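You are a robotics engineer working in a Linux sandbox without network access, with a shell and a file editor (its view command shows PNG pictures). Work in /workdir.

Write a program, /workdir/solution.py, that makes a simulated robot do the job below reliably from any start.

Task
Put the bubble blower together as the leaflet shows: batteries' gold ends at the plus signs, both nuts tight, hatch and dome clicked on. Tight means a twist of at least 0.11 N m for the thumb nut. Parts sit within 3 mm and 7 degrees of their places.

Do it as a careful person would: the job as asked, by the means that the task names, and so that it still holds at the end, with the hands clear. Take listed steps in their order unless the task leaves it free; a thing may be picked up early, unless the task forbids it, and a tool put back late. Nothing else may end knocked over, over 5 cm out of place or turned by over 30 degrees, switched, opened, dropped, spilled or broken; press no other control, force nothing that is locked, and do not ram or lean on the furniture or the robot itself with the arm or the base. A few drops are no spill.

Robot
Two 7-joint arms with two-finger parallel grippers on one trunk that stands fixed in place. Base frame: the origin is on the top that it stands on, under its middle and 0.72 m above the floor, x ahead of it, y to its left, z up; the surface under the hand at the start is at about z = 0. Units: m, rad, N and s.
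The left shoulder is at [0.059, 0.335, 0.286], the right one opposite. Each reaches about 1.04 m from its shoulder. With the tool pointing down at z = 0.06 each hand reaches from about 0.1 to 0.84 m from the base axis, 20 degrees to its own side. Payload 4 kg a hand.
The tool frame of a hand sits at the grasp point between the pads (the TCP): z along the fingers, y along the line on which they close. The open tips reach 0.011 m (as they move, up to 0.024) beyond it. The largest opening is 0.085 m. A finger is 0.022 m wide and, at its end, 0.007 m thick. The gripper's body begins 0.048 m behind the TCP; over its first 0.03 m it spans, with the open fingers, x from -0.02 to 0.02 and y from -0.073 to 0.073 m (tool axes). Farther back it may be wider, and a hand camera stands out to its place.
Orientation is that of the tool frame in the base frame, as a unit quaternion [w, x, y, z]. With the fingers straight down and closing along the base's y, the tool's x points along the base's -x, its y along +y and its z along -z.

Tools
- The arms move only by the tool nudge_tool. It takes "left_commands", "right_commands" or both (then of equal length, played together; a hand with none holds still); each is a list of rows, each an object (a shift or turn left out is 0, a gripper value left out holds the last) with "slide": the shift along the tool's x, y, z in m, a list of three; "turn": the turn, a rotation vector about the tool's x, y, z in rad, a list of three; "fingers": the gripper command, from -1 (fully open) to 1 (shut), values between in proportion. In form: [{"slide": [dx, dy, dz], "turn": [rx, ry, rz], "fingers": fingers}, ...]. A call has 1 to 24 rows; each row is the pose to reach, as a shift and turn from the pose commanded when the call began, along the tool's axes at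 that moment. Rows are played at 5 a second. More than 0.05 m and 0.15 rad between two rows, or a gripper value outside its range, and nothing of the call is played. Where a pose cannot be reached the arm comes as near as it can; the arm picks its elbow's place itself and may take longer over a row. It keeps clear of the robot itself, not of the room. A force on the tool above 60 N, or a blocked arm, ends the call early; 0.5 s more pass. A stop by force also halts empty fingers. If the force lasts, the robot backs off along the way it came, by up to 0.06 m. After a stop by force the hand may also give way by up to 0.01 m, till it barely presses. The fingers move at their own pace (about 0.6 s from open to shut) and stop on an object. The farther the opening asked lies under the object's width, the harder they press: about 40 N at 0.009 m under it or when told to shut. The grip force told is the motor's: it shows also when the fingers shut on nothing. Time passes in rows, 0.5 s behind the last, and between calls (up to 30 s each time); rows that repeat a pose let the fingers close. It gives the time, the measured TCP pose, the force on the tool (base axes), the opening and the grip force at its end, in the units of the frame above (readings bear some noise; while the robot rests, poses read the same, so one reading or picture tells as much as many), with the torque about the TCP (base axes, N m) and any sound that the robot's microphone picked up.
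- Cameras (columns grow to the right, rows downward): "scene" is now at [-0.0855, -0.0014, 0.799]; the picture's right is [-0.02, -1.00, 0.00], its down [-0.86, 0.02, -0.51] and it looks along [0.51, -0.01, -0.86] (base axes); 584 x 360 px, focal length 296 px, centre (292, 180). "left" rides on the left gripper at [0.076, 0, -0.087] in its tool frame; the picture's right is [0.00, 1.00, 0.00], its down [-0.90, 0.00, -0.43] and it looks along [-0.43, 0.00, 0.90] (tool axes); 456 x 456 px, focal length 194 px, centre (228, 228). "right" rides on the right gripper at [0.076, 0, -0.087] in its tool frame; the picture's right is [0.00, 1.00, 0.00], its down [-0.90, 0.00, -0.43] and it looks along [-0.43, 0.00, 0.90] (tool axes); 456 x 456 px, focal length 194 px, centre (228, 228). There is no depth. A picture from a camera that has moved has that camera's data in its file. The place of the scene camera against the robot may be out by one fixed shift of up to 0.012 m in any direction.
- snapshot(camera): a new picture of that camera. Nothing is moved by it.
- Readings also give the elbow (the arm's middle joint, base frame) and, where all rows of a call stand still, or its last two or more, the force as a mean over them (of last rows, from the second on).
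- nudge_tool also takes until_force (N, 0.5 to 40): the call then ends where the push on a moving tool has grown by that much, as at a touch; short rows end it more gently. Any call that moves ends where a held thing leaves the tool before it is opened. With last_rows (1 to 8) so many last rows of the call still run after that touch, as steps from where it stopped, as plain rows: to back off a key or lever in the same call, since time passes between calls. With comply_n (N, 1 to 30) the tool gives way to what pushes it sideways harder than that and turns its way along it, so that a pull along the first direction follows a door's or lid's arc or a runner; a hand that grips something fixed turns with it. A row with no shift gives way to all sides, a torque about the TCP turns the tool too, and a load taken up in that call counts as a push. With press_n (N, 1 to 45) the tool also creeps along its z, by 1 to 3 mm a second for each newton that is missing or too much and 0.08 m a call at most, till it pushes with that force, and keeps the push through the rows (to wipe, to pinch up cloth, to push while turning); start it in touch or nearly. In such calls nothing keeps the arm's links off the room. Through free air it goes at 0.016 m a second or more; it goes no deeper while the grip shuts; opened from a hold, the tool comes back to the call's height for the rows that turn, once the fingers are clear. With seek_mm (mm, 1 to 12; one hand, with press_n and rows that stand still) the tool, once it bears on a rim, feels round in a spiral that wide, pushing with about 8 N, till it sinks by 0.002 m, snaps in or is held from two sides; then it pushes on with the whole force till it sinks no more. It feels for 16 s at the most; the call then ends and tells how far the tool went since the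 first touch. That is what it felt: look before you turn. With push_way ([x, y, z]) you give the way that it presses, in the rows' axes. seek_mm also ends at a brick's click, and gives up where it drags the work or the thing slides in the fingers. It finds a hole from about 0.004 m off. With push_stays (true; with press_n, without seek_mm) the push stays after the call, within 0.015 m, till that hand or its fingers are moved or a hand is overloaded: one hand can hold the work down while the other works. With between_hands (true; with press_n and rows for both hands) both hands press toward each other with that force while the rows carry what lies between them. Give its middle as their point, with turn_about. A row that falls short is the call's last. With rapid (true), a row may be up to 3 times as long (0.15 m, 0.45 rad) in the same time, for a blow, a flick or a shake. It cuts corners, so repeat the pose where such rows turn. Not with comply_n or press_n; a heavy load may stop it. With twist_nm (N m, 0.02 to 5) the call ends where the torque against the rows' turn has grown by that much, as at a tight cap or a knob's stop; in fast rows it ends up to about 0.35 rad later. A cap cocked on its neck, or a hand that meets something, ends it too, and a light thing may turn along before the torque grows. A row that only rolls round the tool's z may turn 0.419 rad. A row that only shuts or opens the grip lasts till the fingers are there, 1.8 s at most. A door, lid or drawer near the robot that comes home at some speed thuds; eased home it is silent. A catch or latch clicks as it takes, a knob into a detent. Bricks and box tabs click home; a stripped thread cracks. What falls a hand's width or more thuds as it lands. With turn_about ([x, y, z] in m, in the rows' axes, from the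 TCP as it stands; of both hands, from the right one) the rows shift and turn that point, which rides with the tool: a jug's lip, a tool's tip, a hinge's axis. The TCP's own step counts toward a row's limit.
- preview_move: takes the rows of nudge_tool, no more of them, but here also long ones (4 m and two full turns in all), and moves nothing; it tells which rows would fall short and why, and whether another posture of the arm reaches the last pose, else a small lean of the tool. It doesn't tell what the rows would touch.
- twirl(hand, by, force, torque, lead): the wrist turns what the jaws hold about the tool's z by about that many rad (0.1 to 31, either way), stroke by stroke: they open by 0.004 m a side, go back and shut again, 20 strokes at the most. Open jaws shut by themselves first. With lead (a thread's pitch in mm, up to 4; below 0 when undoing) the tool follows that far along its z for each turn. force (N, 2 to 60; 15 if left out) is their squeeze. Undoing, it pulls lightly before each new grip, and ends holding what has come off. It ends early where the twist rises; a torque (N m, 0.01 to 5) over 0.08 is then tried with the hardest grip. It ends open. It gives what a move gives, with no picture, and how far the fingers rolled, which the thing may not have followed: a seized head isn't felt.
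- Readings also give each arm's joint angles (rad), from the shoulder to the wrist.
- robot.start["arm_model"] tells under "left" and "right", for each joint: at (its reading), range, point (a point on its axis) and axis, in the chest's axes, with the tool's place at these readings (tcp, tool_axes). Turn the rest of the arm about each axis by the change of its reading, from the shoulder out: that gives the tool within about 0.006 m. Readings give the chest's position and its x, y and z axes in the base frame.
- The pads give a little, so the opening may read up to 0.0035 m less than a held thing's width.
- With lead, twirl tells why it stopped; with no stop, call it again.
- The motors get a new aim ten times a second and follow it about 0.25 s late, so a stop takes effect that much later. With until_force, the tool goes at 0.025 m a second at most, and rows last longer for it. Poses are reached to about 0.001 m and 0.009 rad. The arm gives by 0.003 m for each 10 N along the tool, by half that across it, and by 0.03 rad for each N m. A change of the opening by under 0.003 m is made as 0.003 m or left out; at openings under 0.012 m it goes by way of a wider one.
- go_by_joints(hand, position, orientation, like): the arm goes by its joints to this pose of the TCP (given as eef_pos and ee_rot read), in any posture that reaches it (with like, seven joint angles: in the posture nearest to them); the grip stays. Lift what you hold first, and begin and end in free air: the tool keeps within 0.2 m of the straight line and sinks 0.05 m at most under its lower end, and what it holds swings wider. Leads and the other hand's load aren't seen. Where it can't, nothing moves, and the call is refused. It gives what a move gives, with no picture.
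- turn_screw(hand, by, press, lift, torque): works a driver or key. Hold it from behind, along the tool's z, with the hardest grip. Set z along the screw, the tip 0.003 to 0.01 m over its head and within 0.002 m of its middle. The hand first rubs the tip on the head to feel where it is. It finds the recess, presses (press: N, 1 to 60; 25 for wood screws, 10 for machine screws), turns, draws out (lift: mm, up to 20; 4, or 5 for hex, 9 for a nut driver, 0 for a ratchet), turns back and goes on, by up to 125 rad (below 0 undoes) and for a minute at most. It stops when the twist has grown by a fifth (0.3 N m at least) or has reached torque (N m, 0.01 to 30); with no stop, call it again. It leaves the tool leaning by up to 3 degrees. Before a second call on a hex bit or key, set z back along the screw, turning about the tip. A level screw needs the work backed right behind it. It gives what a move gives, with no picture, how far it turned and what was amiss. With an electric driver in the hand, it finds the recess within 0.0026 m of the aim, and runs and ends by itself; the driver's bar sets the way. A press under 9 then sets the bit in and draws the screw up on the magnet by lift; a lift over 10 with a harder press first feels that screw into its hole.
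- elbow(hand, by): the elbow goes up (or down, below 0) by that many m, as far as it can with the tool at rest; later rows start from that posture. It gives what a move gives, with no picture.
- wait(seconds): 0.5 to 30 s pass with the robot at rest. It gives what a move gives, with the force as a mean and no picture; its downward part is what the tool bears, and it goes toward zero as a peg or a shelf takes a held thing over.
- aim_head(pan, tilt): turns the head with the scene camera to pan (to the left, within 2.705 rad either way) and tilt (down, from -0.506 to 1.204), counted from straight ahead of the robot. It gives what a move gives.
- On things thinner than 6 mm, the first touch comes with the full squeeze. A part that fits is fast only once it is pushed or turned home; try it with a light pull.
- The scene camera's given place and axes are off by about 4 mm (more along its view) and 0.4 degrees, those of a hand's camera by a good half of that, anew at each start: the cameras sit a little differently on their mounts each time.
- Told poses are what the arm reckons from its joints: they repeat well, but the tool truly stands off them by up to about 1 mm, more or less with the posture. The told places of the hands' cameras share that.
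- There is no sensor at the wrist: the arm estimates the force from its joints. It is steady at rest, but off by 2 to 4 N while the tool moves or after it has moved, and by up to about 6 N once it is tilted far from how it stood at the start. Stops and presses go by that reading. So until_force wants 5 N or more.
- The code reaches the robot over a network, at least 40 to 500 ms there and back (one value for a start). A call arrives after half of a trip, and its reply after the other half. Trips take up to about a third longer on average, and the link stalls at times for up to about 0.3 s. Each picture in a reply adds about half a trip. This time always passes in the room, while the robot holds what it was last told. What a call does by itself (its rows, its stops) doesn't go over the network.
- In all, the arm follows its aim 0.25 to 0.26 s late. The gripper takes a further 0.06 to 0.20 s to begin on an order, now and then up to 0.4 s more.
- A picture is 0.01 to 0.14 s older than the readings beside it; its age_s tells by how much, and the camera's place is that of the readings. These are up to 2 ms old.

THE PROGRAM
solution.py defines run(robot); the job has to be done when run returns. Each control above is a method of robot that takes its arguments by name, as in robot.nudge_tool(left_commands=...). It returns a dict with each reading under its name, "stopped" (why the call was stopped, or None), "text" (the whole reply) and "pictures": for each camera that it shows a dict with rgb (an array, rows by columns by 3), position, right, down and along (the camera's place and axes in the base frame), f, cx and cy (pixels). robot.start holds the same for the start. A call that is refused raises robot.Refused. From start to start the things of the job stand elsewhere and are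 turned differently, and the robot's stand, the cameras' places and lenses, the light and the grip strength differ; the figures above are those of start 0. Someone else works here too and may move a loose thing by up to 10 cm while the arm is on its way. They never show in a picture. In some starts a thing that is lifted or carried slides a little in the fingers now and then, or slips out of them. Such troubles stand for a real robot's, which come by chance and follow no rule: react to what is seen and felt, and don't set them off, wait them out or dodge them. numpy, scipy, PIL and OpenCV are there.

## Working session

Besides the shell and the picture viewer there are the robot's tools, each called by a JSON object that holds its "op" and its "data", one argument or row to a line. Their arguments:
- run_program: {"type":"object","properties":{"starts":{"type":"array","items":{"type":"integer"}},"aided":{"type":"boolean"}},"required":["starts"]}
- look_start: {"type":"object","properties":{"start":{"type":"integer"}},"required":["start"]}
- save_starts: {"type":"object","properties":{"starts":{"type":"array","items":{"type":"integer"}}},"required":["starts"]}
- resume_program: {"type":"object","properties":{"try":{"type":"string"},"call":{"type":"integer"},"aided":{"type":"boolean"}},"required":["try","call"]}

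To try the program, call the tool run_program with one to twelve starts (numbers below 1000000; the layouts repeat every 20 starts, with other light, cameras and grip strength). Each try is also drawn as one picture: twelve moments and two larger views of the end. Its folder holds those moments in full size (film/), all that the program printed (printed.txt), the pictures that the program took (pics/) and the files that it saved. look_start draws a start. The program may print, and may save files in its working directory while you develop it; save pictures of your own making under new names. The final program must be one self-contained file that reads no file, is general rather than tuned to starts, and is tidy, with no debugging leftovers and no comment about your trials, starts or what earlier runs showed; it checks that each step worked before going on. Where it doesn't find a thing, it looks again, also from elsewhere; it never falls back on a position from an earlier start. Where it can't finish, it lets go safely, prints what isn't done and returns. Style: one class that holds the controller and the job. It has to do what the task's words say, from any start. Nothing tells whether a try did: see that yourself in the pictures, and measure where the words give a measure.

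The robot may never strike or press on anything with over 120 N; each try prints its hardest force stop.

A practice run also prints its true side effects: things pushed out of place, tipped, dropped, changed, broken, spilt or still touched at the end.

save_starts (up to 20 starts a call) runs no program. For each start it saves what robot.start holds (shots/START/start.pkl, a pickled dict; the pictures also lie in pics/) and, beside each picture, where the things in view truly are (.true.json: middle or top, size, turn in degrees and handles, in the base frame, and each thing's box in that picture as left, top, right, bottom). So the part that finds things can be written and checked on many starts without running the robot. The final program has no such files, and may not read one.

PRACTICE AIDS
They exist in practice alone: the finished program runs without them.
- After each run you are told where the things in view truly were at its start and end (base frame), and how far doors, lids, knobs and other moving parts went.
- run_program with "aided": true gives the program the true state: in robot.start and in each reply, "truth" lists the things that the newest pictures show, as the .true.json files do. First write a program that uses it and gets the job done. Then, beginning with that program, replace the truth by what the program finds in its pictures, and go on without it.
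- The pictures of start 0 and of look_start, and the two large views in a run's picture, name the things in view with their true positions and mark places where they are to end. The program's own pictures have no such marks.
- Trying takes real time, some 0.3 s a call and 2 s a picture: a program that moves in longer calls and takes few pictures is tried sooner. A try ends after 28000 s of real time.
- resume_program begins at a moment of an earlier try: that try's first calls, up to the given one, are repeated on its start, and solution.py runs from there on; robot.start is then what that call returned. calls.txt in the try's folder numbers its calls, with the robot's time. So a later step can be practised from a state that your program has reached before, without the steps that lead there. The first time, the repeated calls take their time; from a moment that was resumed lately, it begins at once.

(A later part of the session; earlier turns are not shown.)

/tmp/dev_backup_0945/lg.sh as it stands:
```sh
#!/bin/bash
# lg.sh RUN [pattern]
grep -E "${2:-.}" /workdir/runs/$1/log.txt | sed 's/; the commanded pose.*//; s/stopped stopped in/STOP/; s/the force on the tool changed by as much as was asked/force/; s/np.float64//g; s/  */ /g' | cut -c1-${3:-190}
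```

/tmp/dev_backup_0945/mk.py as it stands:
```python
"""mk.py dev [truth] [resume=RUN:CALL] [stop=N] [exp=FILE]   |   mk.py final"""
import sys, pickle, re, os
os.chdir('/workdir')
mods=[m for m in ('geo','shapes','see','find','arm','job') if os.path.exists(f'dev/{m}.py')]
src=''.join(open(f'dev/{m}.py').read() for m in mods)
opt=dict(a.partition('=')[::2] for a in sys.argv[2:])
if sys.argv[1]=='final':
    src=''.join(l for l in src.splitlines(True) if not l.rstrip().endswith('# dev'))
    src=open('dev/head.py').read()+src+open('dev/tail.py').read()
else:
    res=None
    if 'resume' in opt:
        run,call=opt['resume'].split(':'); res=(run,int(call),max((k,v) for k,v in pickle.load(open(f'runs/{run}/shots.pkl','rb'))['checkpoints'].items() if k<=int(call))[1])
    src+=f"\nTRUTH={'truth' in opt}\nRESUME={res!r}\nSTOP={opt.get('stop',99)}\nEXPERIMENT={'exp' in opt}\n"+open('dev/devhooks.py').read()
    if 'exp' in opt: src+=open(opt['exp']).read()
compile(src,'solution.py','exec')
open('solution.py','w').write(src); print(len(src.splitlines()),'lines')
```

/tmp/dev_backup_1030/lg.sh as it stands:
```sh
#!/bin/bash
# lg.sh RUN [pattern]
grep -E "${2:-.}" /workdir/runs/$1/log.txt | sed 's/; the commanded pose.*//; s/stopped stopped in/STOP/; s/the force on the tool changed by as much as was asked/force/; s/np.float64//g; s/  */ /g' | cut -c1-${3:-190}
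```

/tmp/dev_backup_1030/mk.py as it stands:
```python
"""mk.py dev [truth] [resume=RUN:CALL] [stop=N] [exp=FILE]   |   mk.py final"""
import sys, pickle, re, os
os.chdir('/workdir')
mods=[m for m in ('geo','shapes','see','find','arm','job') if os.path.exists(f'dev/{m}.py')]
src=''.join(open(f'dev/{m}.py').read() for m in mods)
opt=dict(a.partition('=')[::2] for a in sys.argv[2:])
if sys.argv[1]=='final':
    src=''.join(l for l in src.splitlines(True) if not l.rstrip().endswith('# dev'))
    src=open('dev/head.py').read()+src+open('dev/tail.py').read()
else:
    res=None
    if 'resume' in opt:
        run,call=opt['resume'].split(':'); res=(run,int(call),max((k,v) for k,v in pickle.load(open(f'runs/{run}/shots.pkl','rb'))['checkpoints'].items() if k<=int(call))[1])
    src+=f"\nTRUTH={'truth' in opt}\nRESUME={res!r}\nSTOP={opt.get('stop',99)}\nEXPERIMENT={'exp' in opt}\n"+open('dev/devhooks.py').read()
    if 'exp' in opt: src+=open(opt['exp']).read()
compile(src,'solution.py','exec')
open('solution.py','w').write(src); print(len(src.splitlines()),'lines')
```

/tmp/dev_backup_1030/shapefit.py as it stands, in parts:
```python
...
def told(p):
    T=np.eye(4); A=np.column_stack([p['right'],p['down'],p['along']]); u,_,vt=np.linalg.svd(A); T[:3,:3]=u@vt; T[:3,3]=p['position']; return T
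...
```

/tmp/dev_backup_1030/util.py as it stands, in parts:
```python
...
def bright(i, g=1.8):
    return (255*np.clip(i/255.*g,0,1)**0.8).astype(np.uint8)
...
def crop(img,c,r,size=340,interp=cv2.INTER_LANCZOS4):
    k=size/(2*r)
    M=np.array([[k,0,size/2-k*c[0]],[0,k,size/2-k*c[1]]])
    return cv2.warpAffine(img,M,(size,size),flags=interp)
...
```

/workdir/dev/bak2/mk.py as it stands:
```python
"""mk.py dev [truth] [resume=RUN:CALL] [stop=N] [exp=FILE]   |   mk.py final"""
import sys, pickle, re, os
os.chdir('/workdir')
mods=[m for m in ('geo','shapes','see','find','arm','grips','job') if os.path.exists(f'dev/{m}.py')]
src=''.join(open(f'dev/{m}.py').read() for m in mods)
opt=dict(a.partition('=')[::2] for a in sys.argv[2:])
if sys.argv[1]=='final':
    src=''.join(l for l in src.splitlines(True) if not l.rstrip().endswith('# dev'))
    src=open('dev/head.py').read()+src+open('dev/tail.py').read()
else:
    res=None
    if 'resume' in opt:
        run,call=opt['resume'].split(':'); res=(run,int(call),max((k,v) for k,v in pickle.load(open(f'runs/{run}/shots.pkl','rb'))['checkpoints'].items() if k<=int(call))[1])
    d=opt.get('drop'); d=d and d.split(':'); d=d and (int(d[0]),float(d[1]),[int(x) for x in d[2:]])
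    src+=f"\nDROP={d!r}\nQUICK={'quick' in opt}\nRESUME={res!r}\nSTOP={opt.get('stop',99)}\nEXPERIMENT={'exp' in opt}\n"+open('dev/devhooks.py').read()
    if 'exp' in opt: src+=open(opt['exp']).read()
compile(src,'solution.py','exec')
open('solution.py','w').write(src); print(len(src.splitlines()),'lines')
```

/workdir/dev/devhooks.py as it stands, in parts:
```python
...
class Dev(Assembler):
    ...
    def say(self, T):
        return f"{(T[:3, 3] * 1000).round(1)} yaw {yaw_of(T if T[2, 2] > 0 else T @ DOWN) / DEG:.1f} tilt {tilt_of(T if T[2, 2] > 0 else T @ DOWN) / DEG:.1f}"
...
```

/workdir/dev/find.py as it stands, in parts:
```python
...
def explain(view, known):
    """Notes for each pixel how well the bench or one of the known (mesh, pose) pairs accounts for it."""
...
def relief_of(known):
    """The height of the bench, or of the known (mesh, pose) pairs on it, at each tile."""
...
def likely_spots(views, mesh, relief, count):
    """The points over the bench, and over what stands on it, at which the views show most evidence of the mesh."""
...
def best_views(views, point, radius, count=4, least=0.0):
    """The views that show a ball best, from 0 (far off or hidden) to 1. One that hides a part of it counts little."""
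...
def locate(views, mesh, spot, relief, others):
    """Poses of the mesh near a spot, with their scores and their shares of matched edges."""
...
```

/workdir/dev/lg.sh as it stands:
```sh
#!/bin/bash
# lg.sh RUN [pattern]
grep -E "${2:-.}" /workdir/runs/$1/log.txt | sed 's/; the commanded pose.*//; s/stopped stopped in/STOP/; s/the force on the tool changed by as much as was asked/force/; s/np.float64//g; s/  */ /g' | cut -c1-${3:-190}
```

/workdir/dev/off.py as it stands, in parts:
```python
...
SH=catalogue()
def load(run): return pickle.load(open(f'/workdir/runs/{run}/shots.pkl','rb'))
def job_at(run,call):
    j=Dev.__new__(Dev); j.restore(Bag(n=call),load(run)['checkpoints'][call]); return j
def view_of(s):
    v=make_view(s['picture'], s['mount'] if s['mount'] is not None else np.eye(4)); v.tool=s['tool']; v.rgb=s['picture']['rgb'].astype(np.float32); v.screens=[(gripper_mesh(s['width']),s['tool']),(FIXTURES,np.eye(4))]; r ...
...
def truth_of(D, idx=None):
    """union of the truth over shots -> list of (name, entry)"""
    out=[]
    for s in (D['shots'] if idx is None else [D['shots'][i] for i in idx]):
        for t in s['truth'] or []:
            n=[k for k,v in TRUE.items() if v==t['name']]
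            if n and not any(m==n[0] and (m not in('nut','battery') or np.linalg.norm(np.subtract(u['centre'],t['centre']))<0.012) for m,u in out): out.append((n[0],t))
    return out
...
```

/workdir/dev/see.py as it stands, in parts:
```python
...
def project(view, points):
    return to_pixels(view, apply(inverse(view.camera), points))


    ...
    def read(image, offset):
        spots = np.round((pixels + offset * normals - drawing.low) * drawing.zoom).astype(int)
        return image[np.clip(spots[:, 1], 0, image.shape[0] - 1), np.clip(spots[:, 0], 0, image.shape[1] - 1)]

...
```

```bash
cd /workdir; dev/lg.sh 045_start405 "mount|insert|placed|verified|==|load cover|body body #12[5-8]" 150 | sed -n '1,200p' | grep -A60 "== fan" | cut -c1-140 | head -60; sleep 420; cat /tmp/reg1.txt /tmp/reg2.txt
```

```text
[306|206] == fan ('right', 1.2, 'direct', 0.014, '[279.4 187.4 31.1] yaw -138.3 tilt 0.0')
[322|224] == fan ('right', 1.3, 'direct', 0.014, '[226.4 181.5 31.1] yaw -106.5 tilt 0.0')
[340|237] insert [0. 0.] tool [ 0.28 0.31 -0.33] [-0.6, 2.0, 1.0]
[342|239] placed fan False [([25.8, 45.5, 40.0], -49, 0)]
[344|242] verified fan 7 [([25.8, 45.5, 24.0], -48, 0)]
[344|242] == small gear ('right', 2.2, 'direct', 0.014, '[350.5 25. 38. ] yaw -133.8 tilt 0.0')
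[358|255] insert [0. 0.] tool [ 0.8 0.13 -0.83] [-0.7, 0.1, 0.1]
[361|257] placed small gear False [([-3.2, 47.0, 40.0], 89, 0)]
[362|260] verified small gear 8 [([-3.2, 46.0, 24.0], 90, 0)]
[362|260] == large gear ('right', 2.2, 'direct', 0.014, '[391.1 202.7 32. ] yaw -123.7 tilt 0.0')
[377|273] insert [0. 0.] tool [ 0.78 -0.19 -0.28] [-1.3, 1.0, -0.5]
[380|275] placed large gear False [([-28.2, 46.5, 39.0], 90, 1)]
[381|278] verified large gear 9 [([-28.2, 46.5, 24.0], 91, 0)]
[381|278] == battery ('left', 9.2, 'direct', 0.014, '[752.5 -85.5 36.3] yaw 0.2 tilt 24.0')
[414|295] insert [0. 0.] tool [-0.18 -0.73 -0.23] [1.7, 0.1, 1.4]
[416|297] placed battery False [([-323.6, 138.7, 7.0], -1, 9), ([-95.8, -47.4, 33.0], -91, 14)]
[418|300] verified battery 10 [([-326.0, 132.0, 7.0], 0, 9), ([-95.0, -47.0, 19.0], -89, 4)]
[418|300] == battery ('right', 9.8, 'direct', 0.014, '[837. -85.4 36.3] yaw 0.7 tilt 24.0')
[458|319] insert [0. 0.] tool [-0.32 -0.62 -0.88] [-2.0, 1.7, 0.5]
[461|321] placed battery False [([-68.0, -47.0, 32.0], 90, 13), ([-95.0, -47.0, 19.0], -89, 4)]
[464|324] verified battery 11 [([-69.8, -47.8, 19.0], 90, 15), ([-95.8, -45.4, 19.0], -90, 4)]
[472|332] == cover ('left', 8.3, 'direct', 0.014, '[806.6 96. 54.6] yaw 22.0 tilt 24.0')
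[502|346] load cover #126/1 [515.8 -93.7 92.6] yaw -179.3 tilt 0.4 0.66 0.17
[502|346] body body #126/1 [515.4 46.9 7. ] yaw -179.3 tilt 0.2 0.77 [-1. -0.2 0.8] yaw -0.0 tilt 0.0
[504|348] load cover #127/1 [514.4 47. 57.1] yaw -179.4 tilt 0.2 0.68 0.38
[504|348] body body #127/2 [515.7 47.5 8.2] yaw -179.5 tilt 0.4 0.53 [-0.3 -0.6 1.2] yaw -0.2 tilt 0.3
[507|349] insert [0. 0.] tool [ -4.81 1.19 -11.42] [1.0, 0.6, 2.8]
[509|351] load cover #128/1 [514.3 45.9 56.5] yaw -179.3 tilt 0.8 0.66 2.58
[540|371] == cover ('right', 5.4, 'direct', 0.014, '[ 722.8 -102.2 52.1] yaw -28.9 tilt 1.0')
[563|384] load cover #139/1 [585.2 -74.6 91.6] yaw -179.2 tilt 0.6 0.75 0.23
[565|386] load cover #140/1 [514.5 48.1 57. ] yaw -179.2 tilt 0.4 0.75 0.19
[568|387] insert [0. 0.] tool [-0.38 -0.15 -0.44] [-0.3, 2.3, 0.0]
[570|389] placed cover False [([-12.0, -0.8, 72.0], 0, 0)]
[572|392] verified cover 12 [([-12.0, 0.2, 36.0], -1, 0)]
[572|392] == nut ('right', 1.5, 'direct', 0.014, '[ 392.8 -141.3 34. ] yaw -63.7 tilt 0.0')
[587|405] insert [0. 0.] tool [-0.2 0.72 -4.72] [-0.2, 0.9, 1.4]
[814|466] placed nut True [([-101.3, 65.5, 44.0], 112, 0), ([278.5, 219.9, 8.0], 95, 0)]
[814|466] == nut ('left', 5.9, 'direct', 0.014, '[ 233.1 -157.4 34. ] yaw -29.5 tilt 0.0')
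[840|482] insert [0. 0.] tool [-0.61 -0.47 -4.08] [0.8, -0.3, 3.6]
[1063|540] placed nut True [([-101.2, 65.3, 44.0], 113, 0), ([70.9, 61.3, 44.0], 113, 0)]
[1063|540] == dome ('left', 1.6, 'direct', 0.014, '[ 567.6 -128. 32.5] yaw -150.7 tilt 0.0')
[1079|554] insert [0. 0.] tool [ 0.53 -0.14 -1.41] [2.0, 0.7, 4.6]
[1086|558] placed dome True []
[1086|558] == hatch ('left', 2.1, 'direct', 0.014, '[200.5 -41.3 39. ] yaw 108.2 tilt 0.0')
[1103|571] insert [0. 0.] tool [-0.06 -0.58 -1.28] [1.2, 0.2, 4.2]
[1110|575] placed hatch True [([-81.2, -47.4, 51.0], -180, 0)]
036_start320 old 17 new 17 missing ['small gear'] bad [] low [] 25
036_start321 old 18 new 18 missing [] bad [] low [('trigger', 60)] 22
036_start322 old 18 new 18 missing [] bad [] low [] 24
036_start323 old 18 new 18 missing [] bad [] low [] 28
036_start325 old 18 new 18 missing [] bad [] low [] 24
036_start326 old 18 new 18 missing [] bad [] low [] 26
036_start327 old 18 new 18 missing [] bad [] low [] 25
036_start329 old 17 new 17 missing ['fan'] bad [] low [] 21
045_start403 old 18 new 18 missing [] bad [] low [] 26
045_start405 old 18 new 18 missing [] bad [] low [] 25
045_start408 old 18 new 18 missing [] bad [] low [] 23
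045_start410 old 18 new 18 missing [] bad [] low [] 26
045_start411 old 18 new 18 missing [] bad [] low [] 21
045_start412 old 18 new 18 missing [] bad [] low [] 22
045_start416 old 17 new 18 missing [] bad [] low [] 26
045_start419 old 18 new 18 missing [] bad [] low [] 24
026_start201 old 18 new 18 missing [] bad [] low [('trigger', 62)] 24
026_start203 old 18 new 18 missing [] bad [] low [] 24
026_start207 old 18 new 18 missing [] bad [] low [] 25
026_start214 old 18 new 18 missing [] bad [] low [] 21
026_start218 old 18 new 18 missing [] bad [] low [] 23
026_start219 old 18 new 18 missing [] bad [] low [] 24
034_start220 old 18 new 18 missing [] bad [] low [] 21
034_start225 old 18 new 18 missing [] bad [] low [] 23
034_start226 old 18 new 18 missing [] bad [] low [] 25
034_start232 old 18 new 18 missing [] bad [] low [('trigger', 69)] 24
034_start235 old 17 new 18 missing [] bad [] low [] 24
034_start236 old 18 new 18 missing [] bad [] low [] 25
034_start237 old 18 new 18 missing [] bad [] low [] 21
```

```bash
cd /workdir; dev/lg.sh 036_start329 "found fan" | head -3; dev/lg.sh 036_start320 "found small" | head; cat > /tmp/h.py <<'E'
exec(open('/workdir/dev/off.py').read())
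T=[]
for run,name in (('036_start329','fan'),('036_start320','small gear')):
    D=load(run); mesh=SH[name]; j=job_at(run,min(D['checkpoints']))
    views=[view_of(D['shots'][i]) for i in range(10)]
    for v in views: v.camera=v.told@j.mounts['right']
    tr=[t for n,t in truth_of(D) if n==name]; print(run,tr and (tr[0]['centre'],tr[0]['tilt']))
    known=[(t.mesh,t.pose) for t in j.things if t.mesh.name in ('body','cover')]; relief=relief_of(known)
    for v in views: explain(v,known)
    for spot in likely_spots(views,mesh,relief,5):
        F=locate(views,mesh,spot,relief,[k for k in known])
        print(spot.round(3),[(j.say(f.pose),round(f.score),round(f.share,2)) for f in sorted(F,key=lambda f:-f.score)[:2]])
    if tr:
      for v in best_views(views,np.array(tr[0]['centre']),0.02,3):
        T.append(crop(bright(np.clip(v.rgb,0,255),1.3),project(v,np.array([tr[0]['centre']]))[0],50,260).copy())
cv2.imwrite('/tmp/o.png',np.hstack(T)[...,::-1])
E
python /tmp/h.py
```

```text
[218|136] found fan #57/4 [380.6 199.2 0.1] yaw -60.3 tilt 0.0 0.68 324 [(82, 180), (76, 180)] None err [ 0.6 1.2 -0.4] true tilt 0 yaw -151.0
[116|68] found small gear #26/2 [174. 203.3 0.1] yaw -146.9 tilt 0.0 0.68 121 [(47, 118), (39, 116)] None err [-1. -0.7 -0.4] true tilt 0 yaw 33.0
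036_start329 ([0.38, 0.198, 0.009], 0)
[0.378 0.195 0.013] [('[376.2 198.6  -0.8] yaw 17.1 tilt 0.2', 127, 0.5), ('[376.2 196.9  16.8] yaw -168.0 tilt 0.2', 57, 0.37)]
036_start320 ([0.175, 0.204, 0.009], 0)
[ 0.402 -0.123  0.013] [('[ 410.4 -120.    20.4] yaw 179.9 tilt 61.6', 61, 0.29), ('[ 398.1 -114.2   17.2] yaw -63.1 tilt 64.9', 59, 0.3)]
[ 0.285 -0.12   0.013] [('[ 291.4 -112.5   20.5] yaw -133.8 tilt 64.6', 62, 0.29), ('[ 293.7 -114.5   19.6] yaw -150.4 tilt 64.7', 61, 0.31)]
[ 0.588 -0.156  0.013] [('[ 593.8 -149.3   18.3] yaw -109.7 tilt 64.6', 58, 0.37), ('[ 582.9 -158.2   19.8] yaw 7.7 tilt 61.6', 55, 0.33)]
[0.174 0.201 0.013] [('[177.6 208.5  12.7] yaw -138.4 tilt 64.6', 27, 0.46), ('[180.2 196.   12.6] yaw 132.9 tilt 64.6', 23, 0.48)]
[ 0.825 -0.087  0.013] [('[823.4 -84.7   6.4] yaw 2.7 tilt 0.2', -8, 0.36), ('[832.8 -82.1  18.5] yaw -178.9 tilt 61.7', -9, 0.35)]
```

View /tmp/o.png

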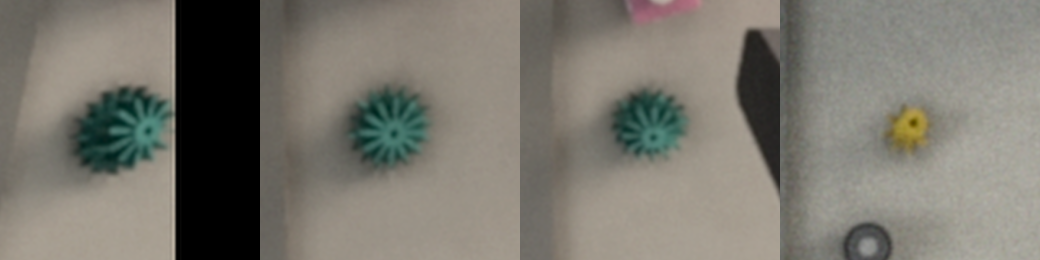

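```bash
cd /workdir; python dev/mk.py dev
```

```text
2228 lines
```

{"op": "run_program", "data": {
  "starts": [420,421,422,426,427,429,435,437],
  "aided": true
}}

```text
start 420: the program ran to its end; ended at 561 s after 404 calls; force stops 0; side effects: none; picture: runs/046_start420/film.png
truly, at the start (base frame, m): bubble blower body middle [0.576, 0.087, 0.029], turned 63.0 degrees; toy motor middle [0.478, -0.115, 0.014], turned 110.0 degrees; soap pump middle [0.201, 0.012, 0.02], turned -149.0 degrees; toy speaker middle [0.231, 0.184, 0.011], turned 149.0 degrees; soap tank middle [0.348, 0.182, 0.014], turned -130.0 degrees; toy trigger middle [0.135, 0.047, 0.019], turned -38.0 degrees; large gear middle [0.403, 0.073, 0.015], turned 32.0 degrees; small gear middle [0.175, 0.204, 0.009], turned 33.0 degrees; bubble blower cover middle [0.866, 0.098, 0.026], turned 153.0 degrees; fan wheel middle [0.26, 0.014, 0.015], turned 17.0 degrees; bubble nozzle middle [0.09, -0.099, 0.02], turned -24.0 degrees; battery middle [0.84, -0.086, 0.013], turned 180.0 degrees; toy switch middle [0.081, 0.09, 0.019], turned 156.0 degrees; battery middle [0.755, -0.086, 0.013], turned 180.0 degrees; thumb nut middle [0.403, -0.123, 0.014], turned -29.0 degrees; thumb nut middle [0.287, -0.119, 0.014], turned -48.0 degrees
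truly, at the end (base frame, m): bubble blower body middle [0.577, 0.087, 0.029], turned 63.0 degrees; toy motor middle [0.495, 0.074, 0.024], turned 63.0 degrees; soap pump middle [0.583, 0.151, 0.024], turned -118.0 degrees; toy speaker middle [0.509, 0.016, 0.021], turned 122.0 degrees; soap tank middle [0.619, 0.126, 0.024], turned -117.0 degrees; toy trigger middle [0.558, 0.054, 0.023], turned 63.0 degrees; large gear middle [0.523, 0.083, 0.03], turned 34.0 degrees; small gear middle [0.533, 0.106, 0.03], turned -116.0 degrees; bubble blower cover middle [0.705, 0.2, 0.024], turned -69.0 degrees; fan wheel middle [0.547, 0.133, 0.03], turned 41.0 degrees; bubble nozzle middle [0.584, 0.202, 0.024], turned 63.0 degrees; battery middle [0.588, 0.005, 0.025], turned 153.0 degrees; battery middle [0.576, -0.018, 0.025], turned -27.0 degrees; thumb nut middle [0.403, -0.123, 0.014], turned -29.0 degrees; thumb nut middle [0.287, -0.119, 0.014], turned -48.0 degrees; battery hatch middle [0.172, -0.063, 0.016], turned -32.0 degrees
Not done: the body is nowhere to be seen; cover (step 13); nut (step 14); nut (step 15); dome (step 16); hatch (step 17)
end sim 561 wall 1028 cpu 77

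start 421: the program ran to its end; ended at 943 s after 481 calls; force stops 0; side effects: none; picture: runs/046_start421/film.png
truly, at the start (base frame, m): bubble blower body middle [0.512, 0.046, 0.029], turned -180.0 degrees; toy motor middle [0.314, -0.151, 0.014], turned 30.0 degrees; soap pump middle [0.196, 0.07, 0.02], turned -14.0 degrees; toy speaker middle [0.26, 0.02, 0.017], turned 80.0 degrees; soap tank middle [0.304, 0.016, 0.02], turned 92.0 degrees; toy trigger middle [0.114, 0.208, 0.013], turned -178.0 degrees; large gear middle [0.34, 0.197, 0.009], turned -169.0 degrees; bubble blower cover middle [0.837, 0.1, 0.026], turned -147.0 degrees; fan wheel middle [0.25, 0.198, 0.009], turned 175.0 degrees; bubble nozzle middle [0.217, -0.126, 0.02], turned -170.0 degrees; battery middle [0.84, -0.086, 0.013], turned -180.0 degrees; toy switch middle [0.128, 0.058, 0.019], turned -89.0 degrees; battery middle [0.755, -0.086, 0.013], turned -180.0 degrees; thumb nut middle [0.321, -0.075, 0.014], turned 4.0 degrees; thumb nut middle [0.247, -0.183, 0.014], turned 177.0 degrees; battery hatch middle [0.214, -0.046, 0.016], turned -161.0 degrees
truly, at the end (base frame, m): bubble blower body middle [0.514, 0.047, 0.029], turned 180.0 degrees; toy trigger middle [0.552, 0.046, 0.023], turned 179.0 degrees; bubble blower cover middle [0.525, 0.047, 0.042], turned 180.0 degrees; bubble nozzle middle [0.407, 0.003, 0.024], turned -180.0 degrees; thumb nut middle [0.614, -0.018, 0.05], turned 21.0 degrees; thumb nut middle [0.442, -0.013, 0.05], turned -158.0 degrees; battery hatch middle [0.596, 0.094, 0.047], turned 179.0 degrees; gold dome middle [0.534, 0.01, 0.064], turned 172.0 degrees; bubble blower leaflet middle [0.52, -0.305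, 0.133], turned 180.0 degrees
The bubble blower is put together.
end sim 943 wall 2490 cpu 63

start 422: the program ran to its end; ended at 1115 s after 586 calls; force stops 0; side effects: none; picture: runs/046_start422/film.png
truly, at the start (base frame, m): bubble blower body middle [0.512, 0.046, 0.029], turned 180.0 degrees; toy motor middle [0.32, -0.06, 0.014], turned 47.0 degrees; soap pump middle [0.195, 0.007, 0.02], turned -4.0 degrees; toy speaker middle [0.247, 0.052, 0.017], turned -11.0 degrees; soap tank middle [0.324, 0.178, 0.014], turned -67.0 degrees; toy trigger middle [0.111, 0.12, 0.019], turned -61.0 degrees; large gear middle [0.243, 0.123, 0.015], turned -132.0 degrees; small gear middle [0.238, 0.203, 0.009], turned 41.0 degrees; bubble blower cover middle [0.81, 0.078, 0.026], turned -88.0 degrees; fan wheel middle [0.346, 0.029, 0.015], turned -122.0 degrees; bubble nozzle middle [0.243, -0.107, 0.02], turned -176.0 degrees; battery middle [0.84, -0.086, 0.013], turned 180.0 degrees; toy switch middle [0.12, 0.045, 0.019], turned 147.0 degrees; battery middle [0.755, -0.086, 0.013], turned 180.0 degrees; thumb nut middle [0.37, -0.123, 0.014], turned 33.0 degrees; thumb nut middle [0.267, -0.182, 0.014], turned 170.0 degrees
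truly, at the end (base frame, m): bubble blower body middle [0.514, 0.046, 0.029], turned -180.0 degrees; toy trigger middle [0.552, 0.045, 0.023], turned -179.0 degrees; bubble blower cover middle [0.525, 0.046, 0.042], turned -180.0 degrees; bubble nozzle middle [0.408, 0.0, 0.024], turned -179.0 degrees; thumb nut middle [0.614, -0.018, 0.05], turned 24.0 degrees; thumb nut middle [0.442, -0.016, 0.05], turned -156.0 degrees; battery hatch middle [0.595, 0.093, 0.047], turned -180.0 degrees; gold dome middle [0.534, 0.009, 0.064], turned 173.0 degrees; bubble blower leaflet middle [0.52, -0.305, 0.133], turned 180.0 degrees
The bubble blower is put together.
end sim 1115 wall 2620 cpu 84

start 426: the program ran to its end; ended at 1125 s after 516 calls; force stops 0; side effects: none; picture: runs/046_start426/film.png
truly, at the start (base frame, m): bubble blower body middle [0.512, 0.046, 0.029], turned 180.0 degrees; toy motor middle [0.603, -0.146, 0.014], turned 143.0 degrees; soap pump middle [0.358, 0.205, 0.014], turned -55.0 degrees; toy speaker middle [0.266, 0.121, 0.017], turned -3.0 degrees; soap tank middle [0.333, 0.136, 0.02], turned 48.0 degrees; toy trigger middle [0.127, 0.039, 0.019], turned -170.0 degrees; large gear middle [0.21, 0.108, 0.015], turned -5.0 degrees; bubble blower cover middle [0.81, 0.081, 0.026], turned 159.0 degrees; fan wheel middle [0.33, 0.038, 0.015], turned 180.0 degrees; bubble nozzle middle [0.261, -0.145, 0.02], turned 114.0 degrees; battery middle [0.84, -0.086, 0.013], turned 180.0 degrees; toy switch middle [0.165, 0.065, 0.019], turned 179.0 degrees; battery middle [0.755, -0.086, 0.013], turned 180.0 degrees; thumb nut middle [0.378, -0.167, 0.014], turned 82.0 degrees; thumb nut middle [0.26, -0.095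, 0.014], turned 180.0 degrees; battery hatch middle [0.165, -0.042, 0.016], turned -90.0 degrees
truly, at the end (base frame, m): bubble blower body middle [0.52, 0.055, 0.029], turned 174.0 degrees; toy motor middle [0.56, -0.017, 0.024], turned 174.0 degrees; soap pump middle [0.458, 0.039, 0.024], turned -6.0 degrees; toy speaker middle [0.611, 0.016, 0.021], turned -54.0 degrees; soap tank middle [0.469, 0.081, 0.024], turned -6.0 degrees; toy trigger middle [0.558, 0.049, 0.023], turned 173.0 degrees; large gear middle [0.542, 0.005, 0.03], turned -64.0 degrees; small gear middle [0.518, 0.008, 0.03], turned -51.0 degrees; bubble blower cover middle [0.53, 0.053, 0.042], turned 174.0 degrees; fan wheel middle [0.488, 0.011, 0.03], turned 151.0 degrees; bubble nozzle middle [0.409, 0.022, 0.024], turned 173.0 degrees; toy switch middle [0.579, 0.021, 0.023], turned 174.0 degrees; battery middle [0.619, 0.091, 0.025], turned 84.0 degrees; thumb nut middle [0.612, -0.021, 0.05], turned 75.0 degrees; thumb nut middle [0.442, 0.002, 0.05], turned 165.0 degrees; battery hatch middle [0.606, 0.092, 0.047], turned 174.0 degrees
The bubble blower is put together.
end sim 1125 wall 2632 cpu 74

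start 427: the program ran to its end; ended at 1072 s after 553 calls; force stops 0; side effects: none; picture: runs/046_start427/film.png
truly, at the start (base frame, m): bubble blower body middle [0.512, 0.046, 0.029], turned -180.0 degrees; toy motor middle [0.346, -0.071, 0.014], turned -95.0 degrees; soap pump middle [0.265, 0.157, 0.016], turned -112.0 degrees; toy speaker middle [0.343, 0.093, 0.017], turned 58.0 degrees; soap tank middle [0.27, 0.051, 0.02], turned -114.0 degrees; toy trigger middle [0.126, 0.054, 0.019], turned -170.0 degrees; large gear middle [0.341, 0.15, 0.013], turned 143.0 degrees; small gear middle [0.23, 0.107, 0.015], turned -97.0 degrees; bubble blower cover middle [0.811, 0.068, 0.026], turned 103.0 degrees; fan wheel middle [0.33, 0.038, 0.015], turned -180.0 degrees; bubble nozzle middle [0.258, -0.046, 0.02], turned 90.0 degrees; battery middle [0.84, -0.086, 0.013], turned -180.0 degrees; toy switch middle [0.119, 0.162, 0.006], turned -42.0 degrees; battery middle [0.755, -0.086, 0.013], turned -180.0 degrees; thumb nut middle [0.297, -0.149, 0.014], turned -54.0 degrees; thumb nut middle [0.23, -0.108, 0.014], turned 64.0 degrees
truly, at the end (base frame, m): bubble blower body middle [0.514, 0.047, 0.029], turned 180.0 degrees; toy trigger middle [0.552, 0.046, 0.023], turned -179.0 degrees; bubble blower cover middle [0.525, 0.047, 0.042], turned 180.0 degrees; bubble nozzle middle [0.407, 0.002, 0.024], turned -180.0 degrees; thumb nut middle [0.614, -0.018, 0.05], turned -42.0 degrees; thumb nut middle [0.442, -0.014, 0.05], turned 83.0 degrees; battery hatch middle [0.595, 0.094, 0.047], turned 0.0 degrees; gold dome middle [0.534, 0.01, 0.064], turned 106.0 degrees; bubble blower leaflet middle [0.52, -0.305,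 0.133], turned 180.0 degrees
The bubble blower is put together.
end sim 1072 wall 2605 cpu 76

start 429: the program ran to its end; ended at 1018 s after 520 calls; force stops 0; side effects: none; picture: runs/046_start429/film.png
truly, at the start (base frame, m): bubble blower body middle [0.512, 0.046, 0.029], turned -180.0 degrees; toy motor middle [0.408, -0.1, 0.014], turned 25.0 degrees; soap pump middle [0.339, -0.003, 0.02], turned -113.0 degrees; toy speaker middle [0.221, 0.164, 0.012], turned 175.0 degrees; soap tank middle [0.296, 0.198, 0.014], turned -163.0 degrees; toy trigger middle [0.127, 0.039, 0.019], turned -170.0 degrees; large gear middle [0.273, 0.059, 0.015], turned -108.0 degrees; small gear middle [0.339, 0.058, 0.015], turned 94.0 degrees; bubble blower cover middle [0.861, 0.111, 0.026], turned 163.0 degrees; fan wheel middle [0.38, 0.198, 0.009], turned -151.0 degrees; bubble nozzle middle [0.24, -0.058, 0.02], turned -23.0 degrees; battery middle [0.84, -0.086, 0.013], turned -180.0 degrees; toy switch middle [0.105, 0.122, 0.019], turned 99.0 degrees; battery middle [0.755, -0.086, 0.013], turned -180.0 degrees; thumb nut middle [0.297, -0.127, 0.014], turned 38.0 degrees; thumb nut middle [0.169, -0.148, 0.014], turned -10.0 degrees
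truly, at the end (base frame, m): bubble blower body middle [0.515, 0.048, 0.029], turned 179.0 degrees; toy trigger middle [0.553, 0.046, 0.023], turned 179.0 degrees; bubble blower cover middle [0.525, 0.047, 0.042], turned 179.0 degrees; bubble nozzle middle [0.407, 0.005, 0.024], turned 178.0 degrees; thumb nut middle [0.613, -0.019, 0.05], turned 83.0 degrees; thumb nut middle [0.442, -0.012, 0.05], turned 22.0 degrees; battery hatch middle [0.597, 0.093, 0.047], turned -1.0 degrees; gold dome middle [0.534, 0.01, 0.064], turned -140.0 degrees; bubble blower leaflet middle [0.52, -0.305, 0.133], turned 180.0 degrees
The bubble blower is put together.
end sim 1018 wall 2613 cpu 67

start 435: the program ran to its end; ended at 962 s after 493 calls; force stops 0; side effects: none; picture: runs/046_start435/film.png
truly, at the start (base frame, m): bubble blower body middle [0.57, 0.062, 0.029], turned 110.0 degrees; toy motor middle [0.458, -0.16, 0.014], turned -99.0 degrees; soap pump middle [0.171, 0.009, 0.02], turned -56.0 degrees; toy speaker middle [0.234, 0.2, 0.011], turned 112.0 degrees; soap tank middle [0.25, 0.042, 0.02], turned -165.0 degrees; toy trigger middle [0.15, 0.127, 0.019], turned 176.0 degrees; large gear middle [0.3, 0.144, 0.015], turned 94.0 degrees; small gear middle [0.294, 0.192, 0.009], turned 75.0 degrees; bubble blower cover middle [0.844, 0.097, 0.026], turned -179.0 degrees; fan wheel middle [0.33, 0.038, 0.015], turned 180.0 degrees; bubble nozzle middle [0.246, -0.032, 0.02], turned -170.0 degrees; battery middle [0.84, -0.086, 0.013], turned 180.0 degrees; toy switch middle [0.114, 0.181, 0.013], turned 131.0 degrees; battery middle [0.755, -0.086, 0.013], turned 180.0 degrees; thumb nut middle [0.35, -0.12, 0.014], turned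 63.0 degrees; thumb nut middle [0.261, -0.134, 0.014], turned 18.0 degrees
truly, at the end (base frame, m): bubble blower body middle [0.572, 0.062, 0.029], turned 108.0 degrees; toy trigger middle [0.583, 0.025, 0.023], turned 107.0 degrees; bubble blower cover middle [0.575, 0.052, 0.042], turned 108.0 degrees; bubble nozzle middle [0.496, 0.148, 0.024], turned 108.0 degrees; thumb nut middle [0.541, -0.054, 0.05], turned 71.0 degrees; thumb nut middle [0.491, 0.111, 0.05], turned 42.0 degrees; battery hatch middle [0.642, -0.001, 0.047], turned 108.0 degrees; gold dome middle [0.543, 0.031, 0.064], turned -178.0 degrees; bubble blower leaflet middle [0.52, -0.305, 0.133], turned 180.0 degrees
The bubble blower is put together.
end sim 962 wall 2383 cpu 66

start 437: the program ran to its end; ended at 1115 s after 584 calls; force stops 0; side effects: none; picture: runs/046_start437/film.png
truly, at the start (base frame, m): bubble blower body middle [0.512, 0.046, 0.029], turned 180.0 degrees; toy motor middle [0.431, -0.158, 0.014], turned 154.0 degrees; soap pump middle [0.188, 0.203, 0.014], turned -2.0 degrees; toy speaker middle [0.184, 0.025, 0.017], turned 96.0 degrees; soap tank middle [0.329, 0.041, 0.02], turned 171.0 degrees; toy trigger middle [0.133, 0.039, 0.019], turned -38.0 degrees; large gear middle [0.276, 0.172, 0.009], turned -123.0 degrees; small gear middle [0.226, 0.084, 0.015], turned -136.0 degrees; bubble blower cover middle [0.868, 0.061, 0.026], turned 88.0 degrees; fan wheel middle [0.384, 0.187, 0.009], turned 103.0 degrees; bubble nozzle middle [0.339, -0.014, 0.02], turned -87.0 degrees; battery middle [0.84, -0.086, 0.013], turned 180.0 degrees; toy switch middle [0.09, 0.207, 0.013], turned -3.0 degrees; battery middle [0.755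, -0.086, 0.013], turned 180.0 degrees; thumb nut middle [0.313, -0.157, 0.014], turned 116.0 degrees; thumb nut middle [0.194, -0.146, 0.014], turned 27.0 degrees
truly, at the end (base frame, m): bubble blower body middle [0.52, 0.049, 0.029], turned 178.0 degrees; toy trigger middle [0.558, 0.047, 0.023], turned 178.0 degrees; bubble blower cover middle [0.53, 0.049, 0.042], turned 178.0 degrees; bubble nozzle middle [0.412, 0.007, 0.024], turned 178.0 degrees; thumb nut middle [0.618, -0.019, 0.05], turned 140.0 degrees; thumb nut middle [0.446, -0.009, 0.05], turned 51.0 degrees; battery hatch middle [0.602, 0.093, 0.047], turned 178.0 degrees; gold dome middle [0.539, 0.011, 0.064], turned -88.0 degrees; bubble blower leaflet middle [0.52, -0.305, 0.133], turned 180.0 degrees
The bubble blower is put together.
end sim 1115 wall 2750 cpu 91
```

```bash
cd /workdir; cat dev/lg.sh; dev/lg.sh 046_start420 | tail -60
```

```text
#!/bin/bash
# lg.sh RUN [pattern]
grep -E "${2:-.}" /workdir/runs/$1/log.txt | sed 's/; the commanded pose.*//; s/stopped stopped in/STOP/; s/the force on the tool changed by as much as was asked/force/; s/np.float64//g; s/  */ /g' | cut -c1-${3:-190}
[479|349] offset [ 0.1 -0.5 -0.1] [-0. 0.1 -0. ]
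[479|349] find body ('[167.6 166.9 7. ] yaw 70.1 tilt 1.2', 0.09)
[485|352] offset [ 0.1 -0.4 -0.1] [ 0.1 0.3 -0.2]
[488|355] offset [ 0.1 -0.3 -0.2] [-0.2 0.4 -0.2]
[490|357] offset [ 0.1 -0.2 -0.3] [ 0.5 -0.5 0.7]
[493|360] offset [ 0.2 -0.4 0. ] [-0.1 0.2 -0.1]
[493|360] find body ('[568. 59.2 9. ] yaw 92.8 tilt 1.0', 0.2)
[499|363] offset [ 0.2 -0.3 -0. ] [ 0.3 -0.1 -0.1]
[502|366] offset [ 0.3 -0.4 -0. ] [-0.8 0.3 -0.5]
[504|368] offset [ 0. -0.3 -0.2] [ 0.2 -0.2 0.1]
[507|371] offset [ 0.1 -0.3 -0.2] [0.2 0.2 0. ]
[507|371] find body ('[351.7 192.2 6.5] yaw 90.8 tilt 2.7', 0.09)
[513|374] offset [ 0.2 -0.2 -0.2] [-0.6 -0.2 0.3]
[513|374] no route []
[516|377] offset [-0.1 -0.3 -0. ] [-0.5 -0. 0. ]
[520|380] offset [-0.3 -0.3 -0. ] [0.1 0. 0.1]
[520|380] find body ('[ 618. -135.4 6.6] yaw -64.8 tilt 0.9', 0.09)
[526|383] offset [-0.2 -0.3 0. ] [-0.4 -0.1 -0.4]
[528|385] offset [-0.4 -0.3 -0.2] [ 0.1 0.3 -0. ]
[531|388] offset [-0.4 -0.2 -0.2] [-0.3 -0. 0.1]
[533|390] offset [-0.5 -0.2 -0.1] [0.1 0. 0.3]
[533|390] find body ('[518.1 377.1 5. ] yaw 169.3 tilt 0.3', 0.13)
[533|390] no route []
[533|390] no route []
[533|390] no route []
[540|393] offset [-0.5 -0.2 -0. ] [ 0.1 0.1 -0.9]
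[540|393] find body None
[540|393] no route []
[545|396] offset [-0.4 -0.2 -0.3] [0.2 0.1 0.3]
[548|399] offset [-0.4 -0.1 -0.2] [-0.3 -0.5 -0.1]
[548|399] no route []
[548|399] find body ('[827.3 202.2 5.5] yaw -63.2 tilt 4.3', 0.1)
Traceback (most recent call last):
 File "solution.py", line 2109, in run
 stage()
 ~~~~~^^
 File "solution.py", line 2096, in work
 self.assemble()
 ~~~~~~~~~~~~~^^
 File "solution.py", line 2084, in assemble
 self.install(step)
 ~~~~~~~~~~~~^^^^^^
 File "solution.py", line 2008, in install
 if not on_thread and (way.goal is None or not self.insert(way.goal)):
 ~~~~~~~~~~~^^^^^^^^^^
 File "solution.py", line 1907, in insert
 mesh, views = self.load.thing.mesh, [self.approach(goal)]
 ~~~~~~~~~~~~~^^^^^^
 File "solution.py", line 2190, in approach
 return Assembler.approach(self, goal)
 ~~~~~~~~~~~~~~~~~~^^^^^^^^^^^^
 File "solution.py", line 1899, in approach
 self.refind_body([view])
 ~~~~~~~~~~~~~~~~^^^^^^^^
 File "solution.py", line 1567, in refind_body
 self.find_body(itertools.chain([views], map(self.circle, [middle_of(self.body)]), self.tours()))
 ~~~~~~~~~~~~~~^^^^^^^^^^^^^^^^^^^^^^^^^^^^^^^^^^^^^^^^^^^^^^^^^^^^^^^^^^^^^^^^^^^^^^^^^^^^^^^^^^
 File "solution.py", line 1564, in find_body
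 raise RuntimeError("the body is nowhere to be seen")
RuntimeError: the body is nowhere to be seen
```

```bash
cd /workdir; wc -l dev/*.py; ls runs | tail -20; ls runs/046_start420 runs/046_start420/pics | head -30
```

```text
   170 dev/arm.py
    27 dev/ba0.py
   123 dev/base.py
    12 dev/c_cover.py
    21 dev/comp.py
   107 dev/devhooks.py
    13 dev/f_body.py
    23 dev/f_fing.py
    31 dev/f_parts.py
  2030 dev/final_v1.py
   366 dev/find.py
   170 dev/geo.py
    90 dev/grips.py
     6 dev/head.py
   847 dev/job.py
    20 dev/mk.py
    34 dev/off.py
    29 dev/ov.py
    10 dev/ps.py
    79 dev/pshapes.py
    35 dev/refit.py
   260 dev/see.py
    58 dev/shapefit.py
   211 dev/shapes.py
    14 dev/t0.py
    20 dev/t1.py
     4 dev/tail.py
    32 dev/util.py
    79 dev/x1.py
    85 dev/x2.py
  5006 total
041_start320
042_start325
043_start327
044_start325
045_start403
045_start405
045_start408
045_start410
045_start411
045_start412
045_start416
045_start419
046_start420
046_start421
046_start422
046_start426
046_start427
046_start429
046_start435
046_start437
runs/046_start420:
calls.txt
film
film.png
log.txt
pics
printed.txt
shots.pkl
solution.py

runs/046_start420/pics:
000_left.json
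000_left.png
000_right.json
000_right.png
000_scene.json
000_scene.png
006_right.json
006_right.png
008_right.json
008_right.png
010_right.json
010_right.png
013_right.json
013_right.png
015_right.json
015_right.png
017_right.json
017_right.png
020_right.json
```

```bash
cd /workdir; dev/lg.sh 046_start420 | grep -v offset | tail -80 | head -62
```

```text
[340|256] width 0.0135 0.014 40.7 in hand [-0.1 0.1 -0.6] yaw -0.4 tilt 0.1
[344|259] load battery #99/1 [614.5 -8.4 62.4] yaw 152.9 tilt 0.4 0.78 0.14
[344|259] body body #99/1 [578. 89.8 6.9] yaw 63.1 tilt 0.2 0.75 [ 0.3 -0.4 0.4] yaw 0.0 tilt 0.2
[346|261] load battery #100/1 [587.3 7.3 30.7] yaw 152.9 tilt 0.3 0.79 0.07
[346|261] body body #100/2 [578. 89.7 7. ] yaw 63.2 tilt 0.2 0.75 [-0.1 -0. 0. ] yaw 0.1 tilt 0.0
[348|262] insert [0. 0.] tool [-0.28 0.32 -0.52] [1.5, 0.1, -2.1]
[351|264] placed battery False [([-69.5, -46.1, 32.0], 90, 11), ([-94.6, -47.7, 19.0], -90, 15)]
[352|267] body body #102/2 [578.2 89.6 6.9] yaw 63.3 tilt 0.1 0.72 [-0. -0.2 -0.1] yaw 0.1 tilt 0.2
[352|267] confirm battery #102/2 [589.5 7.3 17.6] yaw 153.3 tilt 0.2 0.79 0.6933291 [-0.1 -0.6 -0.1] yaw -0.0 tilt 0.1
[352|267] verified battery 11 [([-67.7, -47.5, 19.0], 90, 15), ([-94.1, -46.3, 19.0], -90, 15)]
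[352|267] CHECKPOINT 12 cover cpu 54
[362|275] body body #105/3 [577.8 89.6 6.1] yaw 63.3 tilt 0.2 0.77 [-0.1 0.4 -0.8] yaw 0.0 tilt 0.1
[362|275] confirm fan #104/2 [547.8 134.2 20.6] yaw 40.8 tilt 0.4 0.76 0.73721373 [0.1 0.2 0.1] yaw -0.0 tilt 0.3
[362|275] confirm large gear #106/3 [523.5 84.9 20.1] yaw -176.2 tilt 0.6 0.78 0.7133748 [-0.3 -0.3 -0. ] yaw 0.4 tilt 0.7
[362|275] confirm tank #105/3 [619. 126.9 9.7] yaw 63.5 tilt 1.0 0.78 0.8334632 [-0.3 0. -0.2] yaw 0.1 tilt 0.9
[362|275] confirm switch #106/3 [524.8 44.5 9.2] yaw 62.3 tilt 0.3 0.65 0.76204574 [-0.1 0. 0.2] yaw -1.1 tilt 0.5
[362|275] confirm battery #105/2 [576.7 -16.6 17.1] yaw -27.0 tilt 0.2 0.82 0.73367345 [-0.2 -0.3 0.5] yaw -0.6 tilt 0.3
[362|275] confirm pump #104/2 [584.1 152.2 10.1] yaw -117.6 tilt 0.4 0.79 0.6358636 [-0.2 -0.2 0.1] yaw 0.2 tilt 0.1
[362|275] confirm battery #106/3 [589.2 6.8 16.6] yaw 153.0 tilt 0.2 0.78 0.7106174 [-0.3 0.4 -0.1] yaw -0.3 tilt 0.2
[362|275] confirm small gear #106/3 [534. 107.2 20.2] yaw -161.1 tilt 0.1 0.78 0.657656 [ 0. -0.2 -0.3] yaw 0.1 tilt 0.2
[362|275] confirm trigger #106/3 [541.1 64.1 10.4] yaw 62.8 tilt 2.4 0.82 0.84001076 [-0.2 0.3 0.4] yaw -0.5 tilt 2.4
[362|275] confirm speaker #106/3 [509.4 17.2 9.6] yaw 3.5 tilt 0.6 0.78 0.66384923 [-0.1 0. -0.2] yaw -0.3 tilt 0.3
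[362|275] confirm motor #106/3 [489.1 63.6 15.6] yaw 63.1 tilt 1.0 0.73 0.6174836 [0.2 0.2 0. ] yaw 0.3 tilt 0.4
[362|275] CHECKPOINT 12 cover cpu 56
[362|275] == cover ('left', 8.3, 'direct', 0.014, '[856.6 63.2 54.6] yaw -26.9 tilt 24.0')
[372|278] elbow [ 0.04 0.48 0.9 1.2 -0.36 1.62 -3.05] True
[377|281] look cover #107/1 [854.8 103.6 6.4] yaw 153.2 tilt 0.2 0.82
[380|284] near cover #108/2 [854.8 103.5 6.5] yaw 153.3 tilt 0.2 0.8
[382|286] held cover #109/1 [855.1 103.8 6.4] yaw 153.4 tilt 0.2 0.79
[382|286] width 0.036 0.036000000000000004 41.1 in hand [-1. 0.1 -1.3] yaw -0.1 tilt 0.4
[388|289] load cover #110/1 [514.6 -36. 92.2] yaw 63.4 tilt 0.4 0.79 0.27
[388|289] body body #110/1 [577.5 90.6 6. ] yaw 62.9 tilt 0.2 0.5 [ 0.7 0.7 -0.1] yaw -0.4 tilt 0.0
[388|289] find body None
[402|300] find body ('[591.2 124.7 8.5] yaw -90.1 tilt 1.2', 0.1)
[424|314] elbow [-0.02 0.6 -0.64 1.58 0.5 0.99 2.37] True
[435|323] find body ('[ 104.6 -110. 5.8] yaw -174.0 tilt 0.4', 0.11)
[452|334] find body ('[474.9 153.3 7.9] yaw 154.7 tilt 2.7', 0.09)
[470|343] find body ('[147.7 -53.8 1.3] yaw 89.4 tilt 2.8', 0.09)
[475|345] no route []
[479|349] find body ('[167.6 166.9 7. ] yaw 70.1 tilt 1.2', 0.09)
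[493|360] find body ('[568. 59.2 9. ] yaw 92.8 tilt 1.0', 0.2)
[507|371] find body ('[351.7 192.2 6.5] yaw 90.8 tilt 2.7', 0.09)
[513|374] no route []
[520|380] find body ('[ 618. -135.4 6.6] yaw -64.8 tilt 0.9', 0.09)
[533|390] find body ('[518.1 377.1 5. ] yaw 169.3 tilt 0.3', 0.13)
[533|390] no route []
[533|390] no route []
[533|390] no route []
[540|393] find body None
[540|393] no route []
[548|399] no route []
[548|399] find body ('[827.3 202.2 5.5] yaw -63.2 tilt 4.3', 0.1)
Traceback (most recent call last):
 File "solution.py", line 2109, in run
 stage()
 ~~~~~^^
 File "solution.py", line 2096, in work
 self.assemble()
 ~~~~~~~~~~~~~^^
 File "solution.py", line 2084, in assemble
 self.install(step)
 ~~~~~~~~~~~~^^^^^^
```

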